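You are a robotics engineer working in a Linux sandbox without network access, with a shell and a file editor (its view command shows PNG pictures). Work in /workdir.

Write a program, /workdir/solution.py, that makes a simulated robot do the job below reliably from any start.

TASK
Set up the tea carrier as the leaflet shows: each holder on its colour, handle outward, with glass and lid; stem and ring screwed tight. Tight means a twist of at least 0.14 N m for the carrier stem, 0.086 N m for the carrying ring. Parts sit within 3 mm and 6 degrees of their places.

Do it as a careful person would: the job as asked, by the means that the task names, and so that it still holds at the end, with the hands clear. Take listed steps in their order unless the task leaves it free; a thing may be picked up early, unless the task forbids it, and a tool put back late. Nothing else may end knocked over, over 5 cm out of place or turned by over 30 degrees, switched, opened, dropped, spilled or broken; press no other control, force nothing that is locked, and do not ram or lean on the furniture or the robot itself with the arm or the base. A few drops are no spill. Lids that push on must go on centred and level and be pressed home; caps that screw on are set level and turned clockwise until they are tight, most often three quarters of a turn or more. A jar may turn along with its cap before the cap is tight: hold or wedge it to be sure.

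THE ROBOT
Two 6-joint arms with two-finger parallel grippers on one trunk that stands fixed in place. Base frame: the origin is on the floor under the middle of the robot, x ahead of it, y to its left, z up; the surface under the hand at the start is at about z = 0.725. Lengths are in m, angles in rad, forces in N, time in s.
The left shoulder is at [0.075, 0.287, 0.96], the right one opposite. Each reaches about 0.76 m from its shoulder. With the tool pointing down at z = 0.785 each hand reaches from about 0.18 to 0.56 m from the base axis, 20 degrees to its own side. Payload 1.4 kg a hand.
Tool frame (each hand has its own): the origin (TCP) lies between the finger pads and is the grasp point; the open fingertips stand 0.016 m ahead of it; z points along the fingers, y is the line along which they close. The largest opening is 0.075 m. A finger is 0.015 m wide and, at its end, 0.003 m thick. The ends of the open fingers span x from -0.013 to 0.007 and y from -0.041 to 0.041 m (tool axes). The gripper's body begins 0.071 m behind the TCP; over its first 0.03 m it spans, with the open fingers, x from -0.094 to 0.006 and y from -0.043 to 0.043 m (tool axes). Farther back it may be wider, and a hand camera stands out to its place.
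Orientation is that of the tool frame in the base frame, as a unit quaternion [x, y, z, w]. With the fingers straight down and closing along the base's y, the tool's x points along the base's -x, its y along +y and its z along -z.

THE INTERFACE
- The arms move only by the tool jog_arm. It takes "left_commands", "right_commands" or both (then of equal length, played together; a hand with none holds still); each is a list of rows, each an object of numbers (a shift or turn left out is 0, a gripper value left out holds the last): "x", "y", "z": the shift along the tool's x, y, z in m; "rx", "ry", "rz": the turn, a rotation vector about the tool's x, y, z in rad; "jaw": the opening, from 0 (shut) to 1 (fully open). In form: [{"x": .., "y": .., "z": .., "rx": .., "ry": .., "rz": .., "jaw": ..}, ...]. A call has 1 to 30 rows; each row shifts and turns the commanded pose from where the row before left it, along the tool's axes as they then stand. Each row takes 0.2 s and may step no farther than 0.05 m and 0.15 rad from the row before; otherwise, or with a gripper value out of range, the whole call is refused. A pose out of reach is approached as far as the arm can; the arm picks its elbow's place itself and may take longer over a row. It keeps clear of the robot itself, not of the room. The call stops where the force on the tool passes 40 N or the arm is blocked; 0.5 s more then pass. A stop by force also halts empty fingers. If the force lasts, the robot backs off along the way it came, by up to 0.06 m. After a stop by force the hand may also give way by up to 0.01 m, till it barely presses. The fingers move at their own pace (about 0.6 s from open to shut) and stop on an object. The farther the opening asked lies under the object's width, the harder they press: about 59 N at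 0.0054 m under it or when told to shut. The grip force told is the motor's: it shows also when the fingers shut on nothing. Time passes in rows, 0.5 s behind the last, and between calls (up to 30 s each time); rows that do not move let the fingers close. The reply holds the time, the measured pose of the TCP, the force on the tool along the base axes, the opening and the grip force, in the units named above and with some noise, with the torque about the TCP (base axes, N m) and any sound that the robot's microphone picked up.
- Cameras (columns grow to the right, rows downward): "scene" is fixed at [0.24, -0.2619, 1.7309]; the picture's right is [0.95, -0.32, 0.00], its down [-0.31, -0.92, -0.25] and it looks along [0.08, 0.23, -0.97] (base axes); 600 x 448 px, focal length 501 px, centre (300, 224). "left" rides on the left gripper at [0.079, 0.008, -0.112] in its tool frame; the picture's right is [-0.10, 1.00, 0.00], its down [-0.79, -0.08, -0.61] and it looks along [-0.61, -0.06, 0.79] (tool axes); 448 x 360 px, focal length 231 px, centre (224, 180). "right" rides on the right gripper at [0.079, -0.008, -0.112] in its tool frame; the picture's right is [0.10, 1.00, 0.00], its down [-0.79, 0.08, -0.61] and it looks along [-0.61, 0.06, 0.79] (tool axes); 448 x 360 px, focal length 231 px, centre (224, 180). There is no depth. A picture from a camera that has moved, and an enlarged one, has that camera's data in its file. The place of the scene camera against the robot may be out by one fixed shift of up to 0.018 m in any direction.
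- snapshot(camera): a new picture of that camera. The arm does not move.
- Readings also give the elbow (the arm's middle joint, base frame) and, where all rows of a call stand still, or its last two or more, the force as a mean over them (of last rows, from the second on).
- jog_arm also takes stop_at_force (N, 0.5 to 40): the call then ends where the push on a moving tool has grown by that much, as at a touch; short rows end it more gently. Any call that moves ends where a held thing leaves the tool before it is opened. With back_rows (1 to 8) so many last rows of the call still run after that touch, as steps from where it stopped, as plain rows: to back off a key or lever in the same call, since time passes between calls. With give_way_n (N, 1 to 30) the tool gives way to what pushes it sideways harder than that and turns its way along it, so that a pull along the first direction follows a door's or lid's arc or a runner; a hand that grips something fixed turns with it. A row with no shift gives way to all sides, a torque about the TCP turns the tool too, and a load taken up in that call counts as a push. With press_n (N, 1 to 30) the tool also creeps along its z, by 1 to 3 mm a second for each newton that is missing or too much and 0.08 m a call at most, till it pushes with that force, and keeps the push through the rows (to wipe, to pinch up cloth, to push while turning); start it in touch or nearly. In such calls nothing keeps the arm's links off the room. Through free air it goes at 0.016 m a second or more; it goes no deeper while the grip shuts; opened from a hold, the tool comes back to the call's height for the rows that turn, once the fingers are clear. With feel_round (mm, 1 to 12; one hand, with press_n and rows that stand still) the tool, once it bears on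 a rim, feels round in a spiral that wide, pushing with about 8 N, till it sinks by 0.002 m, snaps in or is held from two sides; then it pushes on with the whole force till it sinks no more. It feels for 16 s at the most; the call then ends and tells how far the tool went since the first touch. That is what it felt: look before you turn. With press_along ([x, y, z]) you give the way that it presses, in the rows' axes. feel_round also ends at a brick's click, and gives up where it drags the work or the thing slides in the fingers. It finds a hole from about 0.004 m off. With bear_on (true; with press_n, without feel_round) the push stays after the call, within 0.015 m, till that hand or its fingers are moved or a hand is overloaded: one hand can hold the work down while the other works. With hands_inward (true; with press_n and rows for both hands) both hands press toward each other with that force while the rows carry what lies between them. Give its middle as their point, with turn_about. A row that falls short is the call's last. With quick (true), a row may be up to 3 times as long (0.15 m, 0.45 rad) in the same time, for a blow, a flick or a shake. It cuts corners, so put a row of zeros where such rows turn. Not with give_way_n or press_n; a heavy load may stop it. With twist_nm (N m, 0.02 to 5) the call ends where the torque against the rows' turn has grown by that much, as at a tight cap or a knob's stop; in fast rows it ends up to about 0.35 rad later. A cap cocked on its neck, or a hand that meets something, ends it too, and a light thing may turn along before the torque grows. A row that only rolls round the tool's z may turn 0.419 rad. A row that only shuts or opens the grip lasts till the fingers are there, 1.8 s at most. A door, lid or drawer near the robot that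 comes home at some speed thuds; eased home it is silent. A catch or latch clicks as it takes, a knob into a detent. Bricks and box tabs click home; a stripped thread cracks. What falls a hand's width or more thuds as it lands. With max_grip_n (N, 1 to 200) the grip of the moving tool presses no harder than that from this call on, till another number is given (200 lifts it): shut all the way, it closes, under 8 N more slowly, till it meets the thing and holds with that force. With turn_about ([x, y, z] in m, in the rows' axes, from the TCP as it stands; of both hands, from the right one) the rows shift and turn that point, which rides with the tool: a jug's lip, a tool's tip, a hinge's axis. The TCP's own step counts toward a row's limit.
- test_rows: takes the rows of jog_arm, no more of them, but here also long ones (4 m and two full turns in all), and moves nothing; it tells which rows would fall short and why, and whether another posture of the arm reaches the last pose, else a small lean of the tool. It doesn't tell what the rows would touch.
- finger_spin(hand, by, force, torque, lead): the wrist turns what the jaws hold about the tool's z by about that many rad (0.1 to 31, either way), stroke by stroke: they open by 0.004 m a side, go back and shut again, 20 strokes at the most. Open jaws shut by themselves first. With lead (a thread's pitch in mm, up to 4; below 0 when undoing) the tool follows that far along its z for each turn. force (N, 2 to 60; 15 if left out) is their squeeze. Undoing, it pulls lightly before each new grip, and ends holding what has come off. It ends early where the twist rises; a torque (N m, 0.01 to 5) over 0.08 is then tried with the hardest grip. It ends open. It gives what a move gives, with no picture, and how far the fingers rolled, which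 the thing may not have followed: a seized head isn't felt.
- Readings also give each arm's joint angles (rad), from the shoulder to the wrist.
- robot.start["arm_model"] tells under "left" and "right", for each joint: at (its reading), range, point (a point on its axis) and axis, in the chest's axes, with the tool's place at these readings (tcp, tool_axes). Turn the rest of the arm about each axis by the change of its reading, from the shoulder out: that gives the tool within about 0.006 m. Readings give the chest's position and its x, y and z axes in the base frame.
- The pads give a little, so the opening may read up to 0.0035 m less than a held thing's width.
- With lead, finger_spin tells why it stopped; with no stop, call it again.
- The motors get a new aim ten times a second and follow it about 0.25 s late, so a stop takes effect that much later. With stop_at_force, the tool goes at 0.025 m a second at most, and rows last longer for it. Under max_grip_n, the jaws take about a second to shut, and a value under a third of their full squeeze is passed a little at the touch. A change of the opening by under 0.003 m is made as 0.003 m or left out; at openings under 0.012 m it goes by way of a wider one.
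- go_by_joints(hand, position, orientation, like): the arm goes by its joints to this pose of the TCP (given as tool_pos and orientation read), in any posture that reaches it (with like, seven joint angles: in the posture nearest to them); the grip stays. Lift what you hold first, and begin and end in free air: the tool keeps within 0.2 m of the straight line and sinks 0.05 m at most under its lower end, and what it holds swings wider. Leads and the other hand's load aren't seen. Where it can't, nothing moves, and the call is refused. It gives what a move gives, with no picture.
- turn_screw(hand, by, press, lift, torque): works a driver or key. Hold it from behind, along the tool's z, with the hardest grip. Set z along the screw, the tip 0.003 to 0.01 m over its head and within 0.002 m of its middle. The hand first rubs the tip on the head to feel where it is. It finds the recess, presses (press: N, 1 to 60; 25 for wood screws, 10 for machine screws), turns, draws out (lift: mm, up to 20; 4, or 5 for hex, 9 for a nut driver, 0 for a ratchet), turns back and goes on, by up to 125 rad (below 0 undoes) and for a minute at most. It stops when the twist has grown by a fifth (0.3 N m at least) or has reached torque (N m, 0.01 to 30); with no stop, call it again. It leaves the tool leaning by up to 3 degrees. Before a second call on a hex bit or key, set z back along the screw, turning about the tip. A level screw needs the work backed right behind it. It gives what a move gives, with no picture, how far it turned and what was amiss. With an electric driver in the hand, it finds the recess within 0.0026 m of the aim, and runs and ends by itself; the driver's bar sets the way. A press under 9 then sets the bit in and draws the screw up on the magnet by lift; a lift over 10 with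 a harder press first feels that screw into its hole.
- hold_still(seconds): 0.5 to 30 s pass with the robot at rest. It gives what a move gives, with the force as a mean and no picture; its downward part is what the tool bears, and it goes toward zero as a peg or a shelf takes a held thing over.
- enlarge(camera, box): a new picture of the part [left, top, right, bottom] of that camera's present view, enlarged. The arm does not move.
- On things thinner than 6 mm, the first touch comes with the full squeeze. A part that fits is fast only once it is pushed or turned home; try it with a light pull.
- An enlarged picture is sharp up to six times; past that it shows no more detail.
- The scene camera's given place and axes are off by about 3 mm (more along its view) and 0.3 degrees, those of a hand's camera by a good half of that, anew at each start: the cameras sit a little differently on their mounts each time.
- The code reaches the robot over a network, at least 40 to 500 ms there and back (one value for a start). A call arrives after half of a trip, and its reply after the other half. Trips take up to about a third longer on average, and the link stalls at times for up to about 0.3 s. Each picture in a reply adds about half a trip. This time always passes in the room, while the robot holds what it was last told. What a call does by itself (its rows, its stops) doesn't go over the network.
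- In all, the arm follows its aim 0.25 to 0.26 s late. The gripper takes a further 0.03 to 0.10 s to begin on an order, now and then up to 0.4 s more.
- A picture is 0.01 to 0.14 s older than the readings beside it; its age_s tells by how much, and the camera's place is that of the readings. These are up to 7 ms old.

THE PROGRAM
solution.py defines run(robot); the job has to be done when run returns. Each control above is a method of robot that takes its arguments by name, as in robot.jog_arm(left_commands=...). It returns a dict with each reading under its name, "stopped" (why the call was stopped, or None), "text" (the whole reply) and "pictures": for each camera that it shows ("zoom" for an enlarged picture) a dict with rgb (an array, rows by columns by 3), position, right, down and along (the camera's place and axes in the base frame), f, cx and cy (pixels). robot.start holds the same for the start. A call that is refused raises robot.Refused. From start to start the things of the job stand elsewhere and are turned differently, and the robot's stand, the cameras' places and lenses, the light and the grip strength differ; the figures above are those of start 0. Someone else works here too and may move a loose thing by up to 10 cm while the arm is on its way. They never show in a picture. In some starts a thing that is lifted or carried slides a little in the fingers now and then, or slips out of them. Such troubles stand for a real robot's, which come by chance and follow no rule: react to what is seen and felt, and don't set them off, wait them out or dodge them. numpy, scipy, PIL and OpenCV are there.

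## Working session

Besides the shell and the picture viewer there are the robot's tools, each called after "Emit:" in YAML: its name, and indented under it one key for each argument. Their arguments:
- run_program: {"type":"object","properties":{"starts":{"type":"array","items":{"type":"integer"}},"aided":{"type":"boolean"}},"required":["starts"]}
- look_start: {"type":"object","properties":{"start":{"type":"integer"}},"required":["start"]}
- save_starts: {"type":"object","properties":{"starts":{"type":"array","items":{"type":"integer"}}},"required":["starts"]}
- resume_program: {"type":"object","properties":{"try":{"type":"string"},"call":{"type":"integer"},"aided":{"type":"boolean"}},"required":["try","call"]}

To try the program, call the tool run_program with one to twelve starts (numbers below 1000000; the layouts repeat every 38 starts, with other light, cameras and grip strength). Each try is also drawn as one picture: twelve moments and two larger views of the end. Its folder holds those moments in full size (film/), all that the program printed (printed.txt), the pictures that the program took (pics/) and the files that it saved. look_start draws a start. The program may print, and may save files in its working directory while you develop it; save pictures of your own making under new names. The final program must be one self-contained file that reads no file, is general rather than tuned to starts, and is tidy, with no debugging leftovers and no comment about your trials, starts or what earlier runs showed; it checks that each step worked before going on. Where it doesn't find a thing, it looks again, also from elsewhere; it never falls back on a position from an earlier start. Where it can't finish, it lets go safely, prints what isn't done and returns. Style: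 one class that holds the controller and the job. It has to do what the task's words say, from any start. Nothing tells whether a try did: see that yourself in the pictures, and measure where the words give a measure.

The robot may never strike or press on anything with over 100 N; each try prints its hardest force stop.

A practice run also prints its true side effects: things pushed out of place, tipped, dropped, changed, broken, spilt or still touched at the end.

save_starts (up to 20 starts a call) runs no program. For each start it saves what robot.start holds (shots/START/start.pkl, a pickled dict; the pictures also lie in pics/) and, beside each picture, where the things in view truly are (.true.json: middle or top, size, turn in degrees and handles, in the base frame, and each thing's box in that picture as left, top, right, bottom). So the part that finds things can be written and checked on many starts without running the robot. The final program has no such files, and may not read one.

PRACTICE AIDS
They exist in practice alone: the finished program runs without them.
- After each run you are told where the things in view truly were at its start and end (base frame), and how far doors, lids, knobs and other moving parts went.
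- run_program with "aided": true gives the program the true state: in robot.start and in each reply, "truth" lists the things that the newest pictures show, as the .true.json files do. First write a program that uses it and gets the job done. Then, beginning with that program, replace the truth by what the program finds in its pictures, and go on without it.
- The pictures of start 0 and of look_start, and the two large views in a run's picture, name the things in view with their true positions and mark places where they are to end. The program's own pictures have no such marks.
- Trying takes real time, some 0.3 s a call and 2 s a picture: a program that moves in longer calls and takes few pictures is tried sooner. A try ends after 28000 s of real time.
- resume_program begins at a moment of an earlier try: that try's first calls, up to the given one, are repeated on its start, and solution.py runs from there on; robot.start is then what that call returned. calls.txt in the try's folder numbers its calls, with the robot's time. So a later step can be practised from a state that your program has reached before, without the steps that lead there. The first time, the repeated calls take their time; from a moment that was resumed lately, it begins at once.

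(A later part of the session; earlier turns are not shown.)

```bash
cd /workdir && cat src/c_pictures.py src/d_room.py
```

```text
# ---------------------------------------------------------------- pictures

def camera_pose(picture):
    pose = shift(picture["position"])
    pose[:3, :3] = Rotation.from_matrix(np.c_[picture["right"], picture["down"], picture["along"]]).as_matrix()
    return pose


def project(view, points):
    local = moved(inv(view.pose), points)
    return local[..., :2] / np.maximum(local[..., 2:], 0.01) * view.f + view.centre


def sample(image, pixels):
    pixels = np.clip(pixels, -1e4, 1e4).astype(np.float32)
    values = cv2.remap(image, np.atleast_2d(pixels[..., 0]), np.atleast_2d(pixels[..., 1]), cv2.INTER_LINEAR)
    return values.reshape(pixels.shape[:-1] + image.shape[2:])


def edge_directions(tone, faint):
    """Doubled direction of the edges as two channels, of length 1 where they are well over faint."""
    dx, dy = (cv2.Scharr(tone, -1, 1 - k, k, scale=1 / 32) for k in (0, 1))
    xx, yy, xy = (np.einsum("ijk,ijk->ij", a, b) for a, b in ((dx, dx), (dy, dy), (dx, dy)))
    return np.dstack([xx - yy, 2 * xy]) / (xx + yy + faint ** 2)[..., None]


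def doubled(normals):
    return np.stack([normals[..., 0] ** 2 - normals[..., 1] ** 2, 2 * normals[..., 0] * normals[..., 1]], -1)


def edges_in_view(view, kind, pose, screens):
    """Edge points and tangents, in its own frame, that the view should show of a part at this pose."""
    eye = moved(inv(pose), view.pose[:3, 3])
    spacing = max(1.2 * MM, 3 * norm(eye) / view.f)
    points, tangents = (np.vstack(part) for part in zip(*[outline(body, eye, spacing) for body in SHAPES[kind]]))
    placed = moved(pose, points)
    shown = sample(view.free, project(view, placed)) > 0
    for bodies, where, seen_from in ((SHAPES[kind], points, eye), (screens, placed, view.pose[:3, 3])):
        for body in bodies:
            if shown.any() and not body.clear:
                shown[shown] = ~hidden_by(body, where[shown], seen_from)
    return Item(points=points[shown], tangents=tangents[shown])


def pixels_of(view, edges, pose):
    """Pixels and normals of a part's edges."""
    pixels = project(view, moved(pose, edges.points))
    along = project(view, moved(pose, edges.points + 0.1 * MM * edges.tangents)) - pixels
    return pixels, unit(along)[:, ::-1] * [-1, 1]


def best_offset(view, pixels, normals, spread):
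    """The shift in the picture that lays an outline on edges best, and how well it does."""
    reach = int(np.clip(3 * spread, 2, 60))
    low, high = np.round(pixels.min(0)).astype(int), np.round(pixels.max(0)).astype(int)
    stencil = np.zeros((*(high - low + 1)[::-1], 2), np.float32)
    np.add.at(stencil, tuple((np.round(pixels).astype(int) - low).T[::-1]), doubled(normals) / len(pixels))
    field = np.pad(view.edges, ((reach, reach), (reach, reach), (0, 0)))
    score = cv2.matchTemplate(field[low[1]:high[1] + 2 * reach + 1, low[0]:high[0] + 2 * reach + 1], stencil, cv2.TM_CCORR)
    offsets = np.dstack(np.meshgrid(*[np.arange(-reach, reach + 1)] * 2))
    best = np.argmax(score - 0.015 * (offsets ** 2).sum(-1) / spread ** 2)
    return offsets.reshape(-1, 2)[best], score.flat[best]


def nearest_edges(view, pixels, normals, spread):
    """Offset along the normals to the likeliest picture edge, and that edge's weight."""
    steps = np.arange(-np.ceil(2 * spread) - 1, np.ceil(2 * spread) + 1.1, 0.5)
    line = pixels[:, None] + steps[:, None] * normals[:, None]
    rows = [sample(view.tone, line + side * normals[:, None, ::-1] * [-1, 1]) for side in (-1.2, 0, 1.2)]
    mean = sum(rows) / 3
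    across = norm(mean[:, 2:] - mean[:, :-2], axis=2)
    before, peak, after, steps = across[:, :-2], across[:, 1:-1], across[:, 2:], steps[2:-2]
    strength = np.maximum(peak - 0.6 * norm(rows[2] - rows[0], axis=2)[:, 2:-2], 0)
    weight = np.where((peak >= before) & (peak > after), strength / (strength + 0.025), 0)
    best = np.arange(len(pixels)), (weight * np.exp(-0.5 * (steps / spread) ** 2)).argmax(1)
    offset = steps + 0.25 * (before - after) / np.minimum(before - 2 * peak + after, -1e-9)
    return np.clip(offset[best], -3 * spread, 3 * spread), weight[best]


def level_grid(low, high, cell, height):
    x, y = np.meshgrid(np.arange(low[0], high[0], cell), np.arange(low[1], high[1], cell))
    return np.dstack([x, y, np.full(x.shape, TABLE + height)])


def tray_by_colour(view):
    """The tray's rough pose, from the triangle of its red, green and blue sockets."""
    cell = 3 * MM
    grid = level_grid((0.05, -0.5), (0.75, 0.5), cell, 8 * MM)
    pixels = project(view, grid)
    tone = sample(view.tone, pixels) * sample(view.free, pixels)[..., None]
    purity = (tone - np.maximum(np.roll(tone, 1, 2), np.roll(tone, 2, 2))) / (tone + 0.1)
    purity = cv2.blur(np.clip(purity / np.float32([0.35, 0.22, 0.25]), 0, 1), (15, 15))
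    best = Item(score=0.45, pose=None)
    for yaw in np.arange(0, 360, 3) * DEGREE:
        steps = np.round((spin(2, yaw) @ SOCKETS[[0, 2, 3]])[:, 1::-1, 3] / cell).astype(int)
        seen = np.array([np.roll(purity[..., k], -step, (0, 1)) for k, step in enumerate(steps)])
        score = (seen.min(0) + seen.mean(0)) / 2 * (seen.min(0) > 0.4)
        if score.max() > best.score:
            best = Item(score=score.max(), pose=shift(grid.reshape(-1, 3)[score.argmax()] - 8 * MM * UP) @ spin(2, yaw))
    return best.pose


def from_above(views, low, high, height):
    """Mean tone and edge directions of the views, laid on a level plane in cells of 1 mm."""
    size = np.ceil((np.array(high) - low) / MM).astype(int)
    total = np.zeros((size[1], size[0], 6), np.float32)
    coarse = level_grid(low, high, 0.01, height)
    for view in views:
        rows, columns = np.nonzero(sample(view.free, project(view, coarse)))
        if len(rows):
            first, last = np.maximum([columns.min() - 1, rows.min() - 1], 0) * 10, np.minimum(np.array([columns.max() + 1, rows.max() + 1]) * 10, size)
            plane = inv(view.pose) @ shift(np.r_[low + first * MM, TABLE + height])
            lens = np.array([[view.f, 0, view.centre[0]], [0, view.f, view.centre[1]], [0, 0, 1]])
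            warp = lens @ (plane[:3, [0, 1, 3]] * [MM, MM, 1])
            tone, free = (cv2.warpPerspective(image, warp, (last - first).tolist(), flags=cv2.INTER_LINEAR | cv2.WARP_INVERSE_MAP)
                          for image in (view.tone, view.free))
            layers = np.dstack([tone, edge_directions(tone, 0.008), np.ones_like(free)])
            total[first[1]:last[1], first[0]:last[0]] += layers * free[..., None]
    return total[..., :3] / (total[..., 5:] + 1e-6), total[..., 3:5] / np.maximum(total[..., 5:], 1)


def circle_kernel(radius):
    offsets = np.dstack(np.meshgrid(*[np.arange(-int(radius) - 2, int(radius) + 3)] * 2))
    band = np.maximum(1 - abs(norm(offsets, axis=2) - radius), 0)
    return band / band.sum(), doubled(unit(offsets))


def circle_score(edges, radius):
    """How well the edges round each cell follow a circle of that radius (in cells)."""
    band, directions = circle_kernel(radius)
    return sum(cv2.filter2D(edges[..., k], -1, band * directions[..., k]) for k in (0, 1))


def painted(tone, paint):
    """How well each cell's colour lies within the paint's ranges of green to red and of blue to green."""
    ratios = (tone[..., 1:] + 0.01) / (tone[..., :2] + 0.01)
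    low, high = np.array(PAINTS[paint], np.float32).T
    return np.clip(1 + np.minimum(ratios - low, high - ratios).min(-1) / 0.05, 0, 1) * (tone.max(-1) > 0.05)


def leaflet_foot(tone, low, tray):
    """Pose of the middle of the leaflet's lower edge: the start of a wide white sheet beyond the tray."""
    white, best = painted(tone, "white"), Item(score=60, pose=None)
    for yaw in np.arange(-30, 31) * DEGREE:
        frame = shift(tray) @ spin(2, yaw)
        grid = moved(frame, level_grid((0.1, -0.5), (0.55, 0.5), 2 * MM, -TABLE))
        strip = sample(white, (grid[..., :2] - low) / MM)
        step = np.roll(cv2.blur(strip, (9, 1)), -6, 1) - np.roll(cv2.blur(strip, (5, 1)), 3, 1)
        score = cv2.blur(step, (1, 211), borderType=cv2.BORDER_CONSTANT) * 211
        if score.max() > best.score:
            best = Item(score=score.max(), pose=shift(grid.reshape(-1, 3)[score.argmax()]) @ spin(2, yaw))
    return best.pose


def peaks(score, count, apart):
    """Columns and rows of the highest peaks."""
    score, found = score.copy(), []
    for _ in range(count):
        found.append(cv2.minMaxLoc(score)[3])
        cv2.circle(score, found[-1], apart, -9, -1)
    return found


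# ---------------------------------------------------------------- room to move

def cylinder(low, high, radius, pose=np.eye(4)):
    return Item(pose=pose @ shift(MM * UP * (low + high) / 2), half=MM * np.array([radius, (high - low) / 2]))


def box(low, high, pose=np.eye(4)):
    return Item(pose=pose @ shift(MM * np.add(low, high) / 2), half=MM * np.subtract(high, low) / 2)


SOLIDS = {
    "tray": [cylinder(0, 12, 104), cylinder(12, 18, 4)],
    "holder": [cylinder(0, 36, 24), box((24, -3, 10), (42, 3, 35))],
    "glass": [cylinder(0, 40, 21), cylinder(40, 78, 25.5)],
    "lid": [cylinder(0, 9, 27), cylinder(9, 12, 17), cylinder(12, 27, 7)],
    "bowl": [cylinder(0, 30, 28)],
    "cover": [cylinder(0, 8, 29), cylinder(8, 20, 10)],
    "stem": [cylinder(0, 36, 11), cylinder(36, 112, 5.5), cylinder(112, 125, 14), cylinder(125, 180, 4)],
    "ring": [cylinder(0, 12, 11.2), cylinder(-3, 3, 19, shift((0, 0, 0.033)) @ spin(0, np.pi / 2))],
    "block": [cylinder(0, 38, 43)],
    "leaflet": [box((0, -215, -150), (305, 215, 2), spin(1, -60 * DEGREE))],
}
STAND = [box((-200, -435, 797), (174, 435, 863))] + [cylinder(-100, 260, 75, shift(at)) for at in SHOULDERS.values()]


def gripper_balls(opening):
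    """Balls (x, y, z, radius) that enclose the gripper and its camera, in the tool frame."""
    finger = []
    for z in (16, 11, 5, -2, -10, -19, -29, -39, -50, -60):
        back = np.interp(z, (-60, -45, -25, 16), (-94, -60, -40, -13))
        for x in np.linspace(7, back, int((7 - back) / (14 - z / 2.5)) + 3):
            finger += [(x, opening / MM / 2 + y, z, 0) for y in (0, 3 + (16 - z) * 17 / 76)]
    body = [(x, y, -88, 17) for x, y in product((-80, -56, -32, -8), (-36, -12, 12, 36))]
    wrist = [(-44, 0, -125, 32), (-44, 0, -160, 32), (-44, 0, -200, 38), (-100, 0, -190, 42), (-80, 0, -120, 22)]
    camera = [(79, -12, -112, 15), (79, 12, -112, 15)] + [(x, 0, -112, 8) for x in (0, 15, 30, 45, 60)]
    return MM * np.vstack([finger, np.array(finger) * [1, -1, 1, 1], body, wrist, camera])


def surface_points(solids):
    points = []
    for solid in solids:
        if len(solid.half) == 3:
            local = np.array(list(product((-1, 1), repeat=3))) * solid.half
        else:
            rim = solid.half[0] * heading(np.arange(0, 6.28, min(0.8, 0.01 / solid.half[0])))
            local = np.vstack([rim + z * UP for z in np.linspace(-1, 1, int(solid.half[1] / 0.01) + 2) * solid.half[1]])
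        points.append(moved(solid.pose, local))
    return np.vstack(points)


def distance_to(solids, points, far=0.05):
    """Distance from each point to the nearest solid, negative inside. Points come in rows of near neighbours."""
    least = np.full(points.shape[:-1], far + 0.045)
    low, high = points.min(-2), points.max(-2)
    for solid in solids:
        middle = solid.pose[:3, 3]
        near = norm(np.clip(middle, low, high) - middle, axis=-1) < norm(solid.half) + far + 0.045
        if near.any():
            local = abs((points[near] - middle) @ solid.pose[:3, :3])
            if len(solid.half) == 2:
                local = np.stack([np.hypot(local[..., 0], local[..., 1]), local[..., 2]], -1)
            beyond = local - solid.half
            least[near] = np.minimum(least[near], norm(np.maximum(beyond, 0), axis=-1) + np.minimum(beyond.max(-1), 0))
    return least


# ---------------------------------------------------------------- grasps

YAWS, TILTS = np.arange(0, 360, 10) * DEGREE, np.arange(-35, 66, 5) * DEGREE
TURNED = np.add.outer(range(len(YAWS)), range(len(YAWS))) % len(YAWS)
CLOCKWISE = TURNED[-np.arange(19)]
RISE, PRESS = 0.045, 0.004
LEAST_SLIDE = DEGREE * np.array([0.6, 1.5, 1.5, 1.5, 1.2, 1.2])


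def grip_for(kind, tips, top, width, widest, depth, rest=np.eye(4), yaws=range(len(YAWS))):
    """The grasps of a part that has the pose rest on the table, by yaw and tilt.

    In mm: to what height the fingertips reach down from what top, the part's width there and at most above,
    and how deep it sinks into its place."""
    bite = MM * np.c_[-3 + 7 * np.clip(TILTS / 0.8, -1, 1), 0 * TILTS, 12 + 0 * TILTS]
    poses = pointing(*np.meshgrid(YAWS, TILTS, indexing="ij")) @ shift(-bite)
    lowest = moved(poses, MM * np.array([(7, 0, 16), (-13, 0, 16)]))[..., 2].min(-1)
    poses[..., 2, 3] += tips * MM - lowest
    poses = inv(rest) @ poses
    balls = np.vstack([gripper_balls((widest + more) * MM) for more in (6, 16)])
    gaps = (distance_to(SOLIDS[kind], moved(poses, balls[:, :3])) - balls[:, 3]).min(-1)
    usable = (gaps > 2 * MM) & np.isin(range(len(YAWS)), yaws)[:, None]
    return Item(poses=poses, costs=np.where(usable, (TILTS / 0.6) ** 2, np.inf), rest=rest, width=width * MM,
                height=moved(inv(rest), (tips + 8) * MM * UP)[2], hover=(top - tips + 4) * MM,
                wide=(widest + 16) * MM, loose=(widest + 8) * MM, depth=depth * MM)


GRIPS = {
    "holder": grip_for("holder", 15, 36, 48, 48, 8),
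    "glass": grip_for("glass", 54, 78, 49, 51, 32),
    "lid": grip_for("lid", 15.5, 27, 14, 14, 6.5),
    "stem": grip_for("stem", 109, 125, 28, 28, 5.5),
    "bowl": grip_for("bowl", 8, 30, 56, 56, 55),
    "cover": grip_for("cover", 10.5, 20, 20, 20, 30),
    "ring": grip_for("ring", 0.5, 24, 38, 38, 6, LYING),
}
# Of the parts that screw on: the grasps for turning, the squeeze (N), and the twist that counts as tight (N m).
THREADS = {
    "stem": Item(grip=GRIPS["stem"], squeeze=45, twist=0.22),
    "ring": Item(grip=grip_for("ring", 25, 52, 38, 38, 0, yaws=(0, 9, 18, 27)), squeeze=30, twist=0.16),
}
```

```bash
cd /workdir && cat src/e_filter.py src/f_moving.py
```

```text
# ---------------------------------------------------------------- the job

def spreads(across, height, lean, yaw):
    """Standard deviations of a pose, from mm and degrees."""
    return np.array([across * MM, across * MM, height * MM, lean * DEGREE, lean * DEGREE, yaw * DEGREE])


# Spread of each joint's error: offset, give per N m, half its play, and what varies with posture.
JOINT_ERRORS = DEGREE * np.array([[1.5, 1.5, 1.5, 3.0, 3.0, 3.0], [0.0, 0.1, 0.15, 0.6, 0.6, 0.3],
                                  [0.15, 0.03, 0.03, 0.05, 0.1, 0.1], [0.04, 0.05, 0.07, 0.08, 0.08, 0.08]])
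WIDEST = 0.075
ROUGH, FINE = (8, 6, 4, 3, 2, 1.5, 1, 1), (3, 2, 1.5, 1, 1)
SIGHT = np.array([-np.sin(0.28), 0, np.cos(0.28)])


class TeaCarrierJob:
    def __init__(self, robot):
        self.robot = robot
        self.state, self.covariance = np.zeros(0), np.zeros((0, 0))
        self.arms = [self.add_arm(name) for name in SHOULDERS]
        self.note(robot.start)
        for arm in self.arms:
            picture = robot.start["pictures"][arm.name]
            arm.lens = Item(f=picture["f"], centre=np.array([picture["cx"], picture["cy"]]),
                            size=np.array(np.shape(picture["rgb"])[1::-1]))
            arm.camera = self.add_frame(arm, inv(arm.reading) @ camera_pose(picture), spreads(1.5, 1.5, 0.2, 0.2))
            arm.grip = self.add_frame(arm, np.eye(4), np.zeros(6))
        self.things, self.footings = [], []
        self.tray, self.leaflet, self.block = map(self.add_thing, ("tray", "leaflet", "block"))
        self.parts = []
        for kind, height in SEAT_HEIGHTS.items():
            seats = zip(COLOURS, SOCKETS) if kind in ("holder", "glass", "lid") else [(None, np.eye(4))]
            self.parts += [self.add_thing(kind, colour, shift(height * MM * UP) @ seat) for colour, seat in seats]
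        self.stem, self.ring = self.parts[15], self.parts[18]

    # ------------------------------------------------------------ estimate

    def add_unknowns(self, spread):
        self.state = np.r_[self.state, 0 * spread]
        self.covariance = block_diag(self.covariance, np.diag(spread ** 2))
        return slice(len(self.state) - len(spread), len(self.state))

    def add_frame(self, parent, pose, spread, **more):
        return Item(parent=parent, pose=pose, slot=self.add_unknowns(spread), joints=None, **more)

    def add_arm(self, name):
        return Item(name=name, parent=self.add_frame(None, shift(SHOULDERS[name]), spreads(4, 4, 0.3, 0.1)),
                    slot=self.add_unknowns(JOINT_ERRORS.ravel()), joints=None, play=np.zeros(6), held=None, parked=False)

    def add_thing(self, kind, colour=None, seat=None):
        self.things.append(self.add_frame(None, np.eye(4), np.zeros(6), kind=kind, colour=colour, seat=seat, found=False,
                                          support=0.0, name="%s for the %s place" % (kind, colour) if colour else kind))
        return self.things[-1]

    def known(self):
        return [thing for thing in self.things if thing.found]

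    def reset(self, frame, parent, pose, spread):
        """Starts afresh on a frame's pose, which is given relative to the parent."""
        frame.parent, frame.pose = parent, pose
        self.state[frame.slot] = self.covariance[frame.slot] = self.covariance[:, frame.slot] = 0
        self.loosen(frame, spread)

    def loosen(self, frame, spread):
        self.covariance[frame.slot, frame.slot] += np.diag(spread ** 2)

    @staticmethod
    def error_terms(arm, joints):
        return np.hstack([np.eye(6), np.diag(gravity_torques(joints)), np.diag(arm.play), np.eye(6)])

    def pose(self, frame, within=None):
        """A frame's pose in the room or within another frame. An arm's frame is its tool."""
        if frame is None:
            return np.eye(4)
        own = nudged(frame.pose, self.state[frame.slot]) if frame.joints is None else links(self.true_joints(frame))[-1]
        pose = self.pose(frame.parent) @ own
        return pose if within is None else inv(self.pose(within)) @ pose

    def twist_slope(self, frame):
        """How a frame's twist in the room depends on the unknowns."""
        if frame is None:
            return np.zeros((6, len(self.state)))
        above, slope = self.pose(frame.parent), self.twist_slope(frame.parent)
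        if frame.joints is None:
            axes = above[:3, :3]
            slope[:, frame.slot] = np.block([[axes, np.cross(self.pose(frame)[:3, 3], axes.T).T], [0 * axes, axes]])
        else:
            slope[:, frame.slot] = joint_twists(above @ links(self.true_joints(frame))) @ frame.terms
        return slope

    def slope_between(self, frame, other):
        """How the frame's shift and turn against the other depend on the unknowns."""
        slope = self.twist_slope(frame) - self.twist_slope(other)
        slope[:3] += np.cross(slope[3:].T, self.pose(frame)[:3, 3]).T
        return slope

    def suggest(self, frame, other, pose, spread):
        """Corrects the estimate by word that the frame, as judged from the other, has this pose in the room."""
        slope = self.slope_between(frame, other)
        link = self.covariance @ slope.T
        gain = link @ inv(slope @ link + np.diag(spread ** 2))
        self.state += gain @ change_between(self.pose(frame), pose)
        self.covariance -= gain @ link.T

    def note(self, reply):
        """Takes in the readings of a reply."""
        self.reply = reply
        for arm in self.arms:
            arm.reading = shift(reply[arm.name + "_tool_pos"])
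            arm.reading[:3, :3] = Rotation.from_quat(reply[arm.name + "_orientation"]).as_matrix()
            arm.opening = reply[arm.name + "_opening"]
            joints = joints_for(inv(arm.parent.pose) @ arm.reading)
            step = joints - (joints if arm.joints is None else arm.joints)
            arm.play = np.clip(arm.play + step / [0.002, 0.01, 0.01, 0.01, 0.01, 0.01], -1, 1)
            arm.joints, arm.terms = joints, self.error_terms(arm, joints)
            kept, varying = np.exp(-norm(step) / 0.3), np.arange(arm.slot.stop - 6, arm.slot.stop)
            self.state[varying] *= kept
            self.covariance[varying] *= kept
            self.covariance[:, varying] *= kept
            self.covariance[varying, varying] += (1 - kept ** 2) * JOINT_ERRORS[-1] ** 2

    # ------------------------------------------------------------ seeing

    def picture(self, arm, middle=None, zoom=1.0):
        """A view from the arm's camera, enlarged round the pixel middle."""
        if zoom < 1.1:
            return self.make_view(arm, self.robot.snapshot(camera=arm.name)["pictures"][arm.name])
        half = arm.lens.size / zoom / 2
        middle = np.clip(middle, half, arm.lens.size - half)
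        reply = self.robot.enlarge(camera=arm.name, box=np.r_[middle - half, middle + half].tolist())
        return self.make_view(arm, reply["pictures"]["zoom"])

    def make_view(self, arm, picture):
        tone = cv2.GaussianBlur(np.sqrt(np.asarray(picture["rgb"], np.float32) / 255), (0, 0), 0.7)
        view = Item(arm=arm, tone=tone, f=picture["f"], centre=np.array([picture["cx"], picture["cy"]]) - 0.5,
                    pose=self.pose(arm.camera, arm), free=np.zeros(tone.shape[:2], np.uint8))
        view.free[3:-3, 3:-3] = 1
        for hull in gripper_hulls(arm.opening):
            margins = np.vstack([hull + 1.5 * MM * side for side in np.r_[np.eye(3), -np.eye(3)]])
            cv2.fillConvexPoly(view.free, cv2.convexHull(project(view, margins).astype(np.int32)), 0)
        view.edges = edge_directions(tone, 0.008) * view.free[..., None]
        view.pose = self.pose(arm.camera)
        return view

    def screens(self, view, thing):
        """The opaque bodies of other things that may stand between the thing and the camera."""
        eye, corners = view.pose[:3, 3], moved(self.pose(thing), surface_points(SOLIDS[thing.kind]))
        bodies = [Item(**{**vars(body), "pose": pose @ body.pose}) for other in self.known() if other is not thing
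                  for pose in [self.pose(other)] for body in SHAPES.get(other.kind, ()) if not body.clear]
        return [body for body in bodies if may_hide(body, corners, eye)]

    def trace(self, view, thing):
        return Item(thing=thing, **vars(edges_in_view(view, thing.kind, self.pose(thing), self.screens(view, thing))))

    def lay_over(self, view, trace):
        """Puts a trace where the present estimate has it in the picture."""
        trace.pose = self.pose(trace.thing)
        trace.slope = self.slope_between(trace.thing, view.arm.camera)
        trace.range = norm(trace.pose[:3, 3] - view.pose[:3, 3])
        trace.pixels, trace.normals = pixels_of(view, trace, trace.pose)

    def weigh(self, view, trace, offset, spread):
        """What the picture's edges tell about a trace's pose: information, pull, and the noise of the whole."""
        found, weight = nearest_edges(view, trace.pixels + offset, trace.normals, spread)
        trace.support = np.mean(weight * np.exp(-0.5 * found ** 2))
        weight = weight / np.hypot(1, found / spread) / (0.7 + spread)
        points = moved(trace.pose, trace.points)
        local = moved(inv(view.pose), points)
        gradient = np.c_[trace.normals, -(trace.normals * local[:, :2]).sum(1) / local[:, 2]] * view.f / local[:, 2:]
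        gradient = gradient @ view.pose[:3, :3].T
        rows = np.c_[gradient, np.cross(points - trace.pose[:3, 3], gradient)] * weight[:, None]
        size = points.std(0).max() + MM
        depth = (trace.pose[:3, 3] - view.pose[:3, 3]) * 0.1 * MM / size
        noise = np.diag(np.repeat([0.1 * MM, 0.15 * MM / size], 3) ** 2)
        noise[:3, :3] += np.outer(depth, depth)
        return rows.T @ rows, rows.T @ ((found + trace.normals @ offset) * weight), noise

    def match(self, view, things, rounds=FINE):
        """Corrects the estimate by a view. Each thing's support tells how well the picture shows it."""
        before = self.state.copy()
        for thing in things:
            thing.support = 0.0
        traces = [trace for trace in (self.trace(view, thing) for thing in things) if len(trace.points) >= 15]
        for count, spread in enumerate(rounds):
            if not traces:
                break
            facts = []
            for trace in traces:
                self.lay_over(view, trace)
                offset = np.zeros(2)
                if count == 0:
                    doubt = np.sqrt(np.trace(trace.slope[:3] @ self.covariance @ trace.slope[:3].T) / 2)
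                    offset = best_offset(view, trace.pixels, trace.normals, doubt * view.f / trace.range + 0.5)[0]
                facts.append(self.weigh(view, trace, offset, spread))
            slope = np.vstack([trace.slope for trace in traces])
            informations, pulls, noises = zip(*facts)
            information, link = block_diag(*informations), self.covariance @ slope.T
            gain = link @ inv(np.eye(len(slope)) + information @ (slope @ link + block_diag(*noises)))
            self.state = before + gain @ (np.concatenate(pulls) + information @ slope @ (self.state - before))
            view.pose = self.pose(view.arm.camera)
        seen = [trace for trace in traces if trace.support > LEAST_SUPPORT[trace.thing.kind]]
        if len(seen) < len(traces):
            self.state = before
            view.pose = self.pose(view.arm.camera)
            worst = min(traces, key=lambda trace: trace.support / LEAST_SUPPORT[trace.thing.kind])
            return self.match(view, [trace.thing for trace in traces if trace is not worst], rounds)
        if seen:
            covariance = self.covariance - gain @ information @ link.T
            self.covariance = (covariance + covariance.T) / 2
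        for trace in seen:
            trace.thing.support = trace.support
        return seen

    def follow(self, view, things, frame, spread):
        """Matches things that ride on a frame which may have shifted by about spread. Returns whether any shows."""
        state, covariance, outcomes = self.state, self.covariance, []
        for share, rounds in ((0, FINE), (1, ROUGH)):
            self.state, self.covariance = state.copy(), covariance.copy()
            self.loosen(frame, share * spread)
            view.pose = self.pose(view.arm.camera)
            seen = self.match(view, things, rounds)
            outcomes.append(Item(worth=sum(trace.support * len(trace.points) for trace in seen) * (1 - 0.12 * share),
                                 state=self.state, covariance=self.covariance, supports=[thing.support for thing in things]))
        best = max(outcomes, key=lambda outcome: outcome.worth)
        self.state, self.covariance = best.state, best.covariance
        view.pose = self.pose(view.arm.camera)
        for thing, support in zip(things, best.supports):
            thing.support = support
        return best.worth > 0

    # ------------------------------------------------------------ moving

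    def true_joints(self, arm, tool=None):
        """The arm's true joint angles, now or for tool poses."""
        if tool is None:
            return arm.joints + arm.terms @ self.state[arm.slot]
        return joints_for(inv(self.pose(arm.parent)) @ tool)

    def tool_at(self, arm, joints):
        return self.pose(arm.parent) @ links(joints)[..., -1, :, :]

    def limits(self, arm):
        offsets = self.state[arm.slot][:6]
        return np.maximum(JOINT_LOW + offsets, JOINT_LOW - [1, 1, 0.1, 1, 1, 1]) + 0.035, JOINT_HIGH + offsets - 0.035

    def slack(self, arm, joints):
        """How far the joints are within their limits."""
        low, high = self.limits(arm)
        return np.minimum(joints - low, high - joints).min(-1)

    def obstacles(self, *but):
        """The solids of all known things that no hand holds."""
        left_out = [id(thing) for thing in but + tuple(arm.held for arm in self.arms)]
        return [Item(pose=pose @ solid.pose, half=solid.half) for thing in self.known() if id(thing) not in left_out
                for pose in [self.pose(thing)] for solid in SOLIDS[thing.kind]]

    def clearance(self, arm, joints, opening, obstacles, load=None):
        """Least gap between the arm, with its load, and the table or the obstacles, for each row of joints."""
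        chain = self.pose(arm.parent) @ links(joints)
        balls = gripper_balls(opening)
        if load is not None:
            points = moved(self.pose(load, arm), surface_points(SOLIDS[load.kind]))
            balls = np.vstack([balls, np.c_[points, np.zeros(len(points))]])
        points = moved(chain[:, -1], balls[:, :3])
        heights = points[..., 2] - TABLE + 0.012 * (balls[:, 3] == 0)
        gaps = np.minimum(distance_to(obstacles + STAND, points), heights) - balls[:, 3]
        forearm = np.linspace(chain[:, 2, :3, 3], chain[:, 3, :3, 3], 7, axis=1)
        return np.minimum(gaps.min(1), distance_to(obstacles, forearm).min(1) - 0.045)

    def jog(self, arm, path, opening=None, still=1, **options):
        """Takes the arm through rows of true joint angles. Returns why it stopped, if it did."""
        aims = []
        for joints in path:
            read = joints - arm.terms @ self.state[arm.slot]
            aims.append(arm.parent.pose @ links(joints - self.error_terms(arm, read) @ self.state[arm.slot])[-1])
        rows = []
        for start, end in zip([arm.reading] + aims, aims):
            step = change_between(np.eye(4), inv(start) @ end)
            count = int(max(norm(step[:3]) / 0.048, norm(step[3:]) / 0.145)) + 1
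            rows += [dict(zip(("x", "y", "z", "rx", "ry", "rz"), (step / count).tolist())) for _ in range(count)]
        rows += [{"x": 0.0} for _ in range(still)]
        if opening is not None:
            rows[0]["jaw"] = float(np.clip(opening / WIDEST, 0, 1))
        for first in range(0, len(rows), 30):
            self.note(self.robot.jog_arm(**{arm.name + "_commands": rows[first:first + 30]}, **options))
            if self.reply["stopped"]:
                break
        return self.reply["stopped"]

    def move(self, arm, path, **options):
        if self.jog(arm, path, **options):
            raise RuntimeError("the %s arm was stopped: %s" % (arm.name, self.reply["stopped"]))

    def line(self, arm, goal, step=0.015):
        """Joint rows along the straight line from where the tool is to the goal."""
        start = self.pose(arm)
        change = change_between(start, goal)
        count = int(max(norm(change[:3]) / step, norm(change[3:]) / 0.1)) + 1
        return self.true_joints(arm, np.array([nudged(start, change * (k + 1) / count) for k in range(count)]))

    def through(self, arm, stations):
        """Joint rows that pass the stations, evenly and with short steps of the tool."""
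        rows = []
        for start, end in zip(stations, stations[1:]):
            tools = self.tool_at(arm, np.linspace(start, end, 5))
            length = norm(np.diff(tools[:, :3, 3], axis=0), axis=1).sum()
            rows += list(np.linspace(start, end, int(max(length / 0.025, abs(end - start).max() / 0.11)) + 2)[1:])
        return np.array(rows)

    def route(self, arm, goal):
        """The best of several ways to the goal's joint angles: up, across and down."""
        start, obstacles = self.true_joints(arm), self.obstacles()
        ends = np.array([start, goal])
        tools = self.tool_at(arm, ends)
        lowest = TABLE + self.clearance_below(arm, tools)
        inward = -heading(ends[:, 0])
        ways = [[start, goal]] if lowest.min() > TABLE + 0.1 or norm(np.diff(tools[:, :3, 3], axis=0)[0, :2]) < 0.04 else []
        for back, height in product((0, 0.06, 0.14), (0.1, 0.13, 0.2, 0.25)):
            raised = shift(np.outer(np.maximum(TABLE + height - lowest, 0), UP)) @ tools
            first, last = np.clip(self.true_joints(arm, raised), *self.limits(arm))
            drawn = np.clip(self.true_joints(arm, shift(back * inward) @ raised), *self.limits(arm))
            ways.append([start, first, *drawn[:2 * (back > 0)], last, goal])
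        least = min(self.clearance(arm, ends, arm.opening, obstacles, arm.held).min() - 3 * MM, 0.02)
        best = None
        for way in ways:
            rows = self.through(arm, way)
            finer = np.vstack([rows, (rows[1:] + rows[:-1]) / 2])
            gaps = self.clearance(arm, finer, arm.opening, obstacles, arm.held)
            cost = (np.maximum(0.025 - gaps, 0) ** 2).sum() * 1e4 + 1e3 * max(least - gaps.min(), 0) + 0.02 * len(rows)
            if best is None or cost < best.cost:
                best = Item(cost=cost, rows=rows, gap=gaps.min())
            if gaps.min() > max(least, 0.012):
                break
        if best.gap < min(least, 3 * MM):
            raise RuntimeError("no free way for the %s arm" % arm.name)
        return best.rows

    def clearance_below(self, arm, tools):
        """Height over the table of the lowest point of the gripper and its load."""
        points = gripper_balls(arm.opening)
        lowest = (moved(tools, points[:, :3])[..., 2] - points[:, 3]).min(-1)
        if arm.held:
            load = moved(self.pose(arm.held, arm), surface_points(SOLIDS[arm.held.kind]))
            lowest = np.minimum(lowest, moved(tools, load)[..., 2].min(-1))
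        return lowest - TABLE

    def travel(self, arm, goal, opening=0.0):
        """Goes to the goal's joint angles, once the other arm is out of the way. An empty hand opens that far."""
        for other in self.arms:
            if other is not arm:
                self.park(other)
        arm.parked = False
        if not arm.held and abs(arm.opening - opening) > 3 * MM:
            self.jog(arm, [], opening)
        self.move(arm, self.route(arm, goal))

    def park(self, arm):
        if not arm.parked:
            outward = np.sign(SHOULDERS[arm.name][1]) * 0.9
            rest = shift(SHOULDERS[arm.name] + 0.25 * heading(outward) + 0.06 * UP) @ pointing(outward, 0)
            self.jog(arm, self.route(arm, self.true_joints(arm, rest)), still=0)
            arm.parked = True

    def vantages(self, arm, point, distances, lowest=0.1):
        """Postures from which the camera sees the point past the fingers, with the view's slant and length."""
        toward = bearing(point - SHOULDERS[arm.name])
        yaw, tilt, distance = np.array(list(product(toward + np.linspace(-1.8, 1.8, 13), np.arange(-0.45, 1, 0.15), distances))).T
        tools = pointing(yaw, tilt)
        sight = tools[:, :3, :3] @ SIGHT
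        tools = shift(point - distance[:, None] * sight) @ tools @ shift(-arm.camera.pose[:3, 3])
        joints = self.true_joints(arm, tools)
        keep = (self.slack(arm, joints) > 0.05) & (self.clearance_below(arm, tools) > lowest)
        if keep.any():
            keep[keep] = self.clearance(arm, joints[keep], arm.opening, self.obstacles(), arm.held) > 0.025
        return Item(joints=joints[keep], tools=tools[keep], sight=sight[keep], slant=np.arccos(-sight[keep, 2]), distance=distance[keep])

    def look_at(self, arm, point, breadth):
        """A view, from where the arm is, that shows about that breadth round the point."""
        whole = Item(pose=self.pose(arm.camera), f=arm.lens.f, centre=arm.lens.centre)
        pixels = project(whole, point + breadth / 2 * np.r_[np.eye(3), -np.eye(3)])
        zoom = min((arm.lens.size / np.ptp(pixels, axis=0)).min(), 6)
        return self.picture(arm, (pixels.min(0) + pixels.max(0)) / 2, zoom)
```

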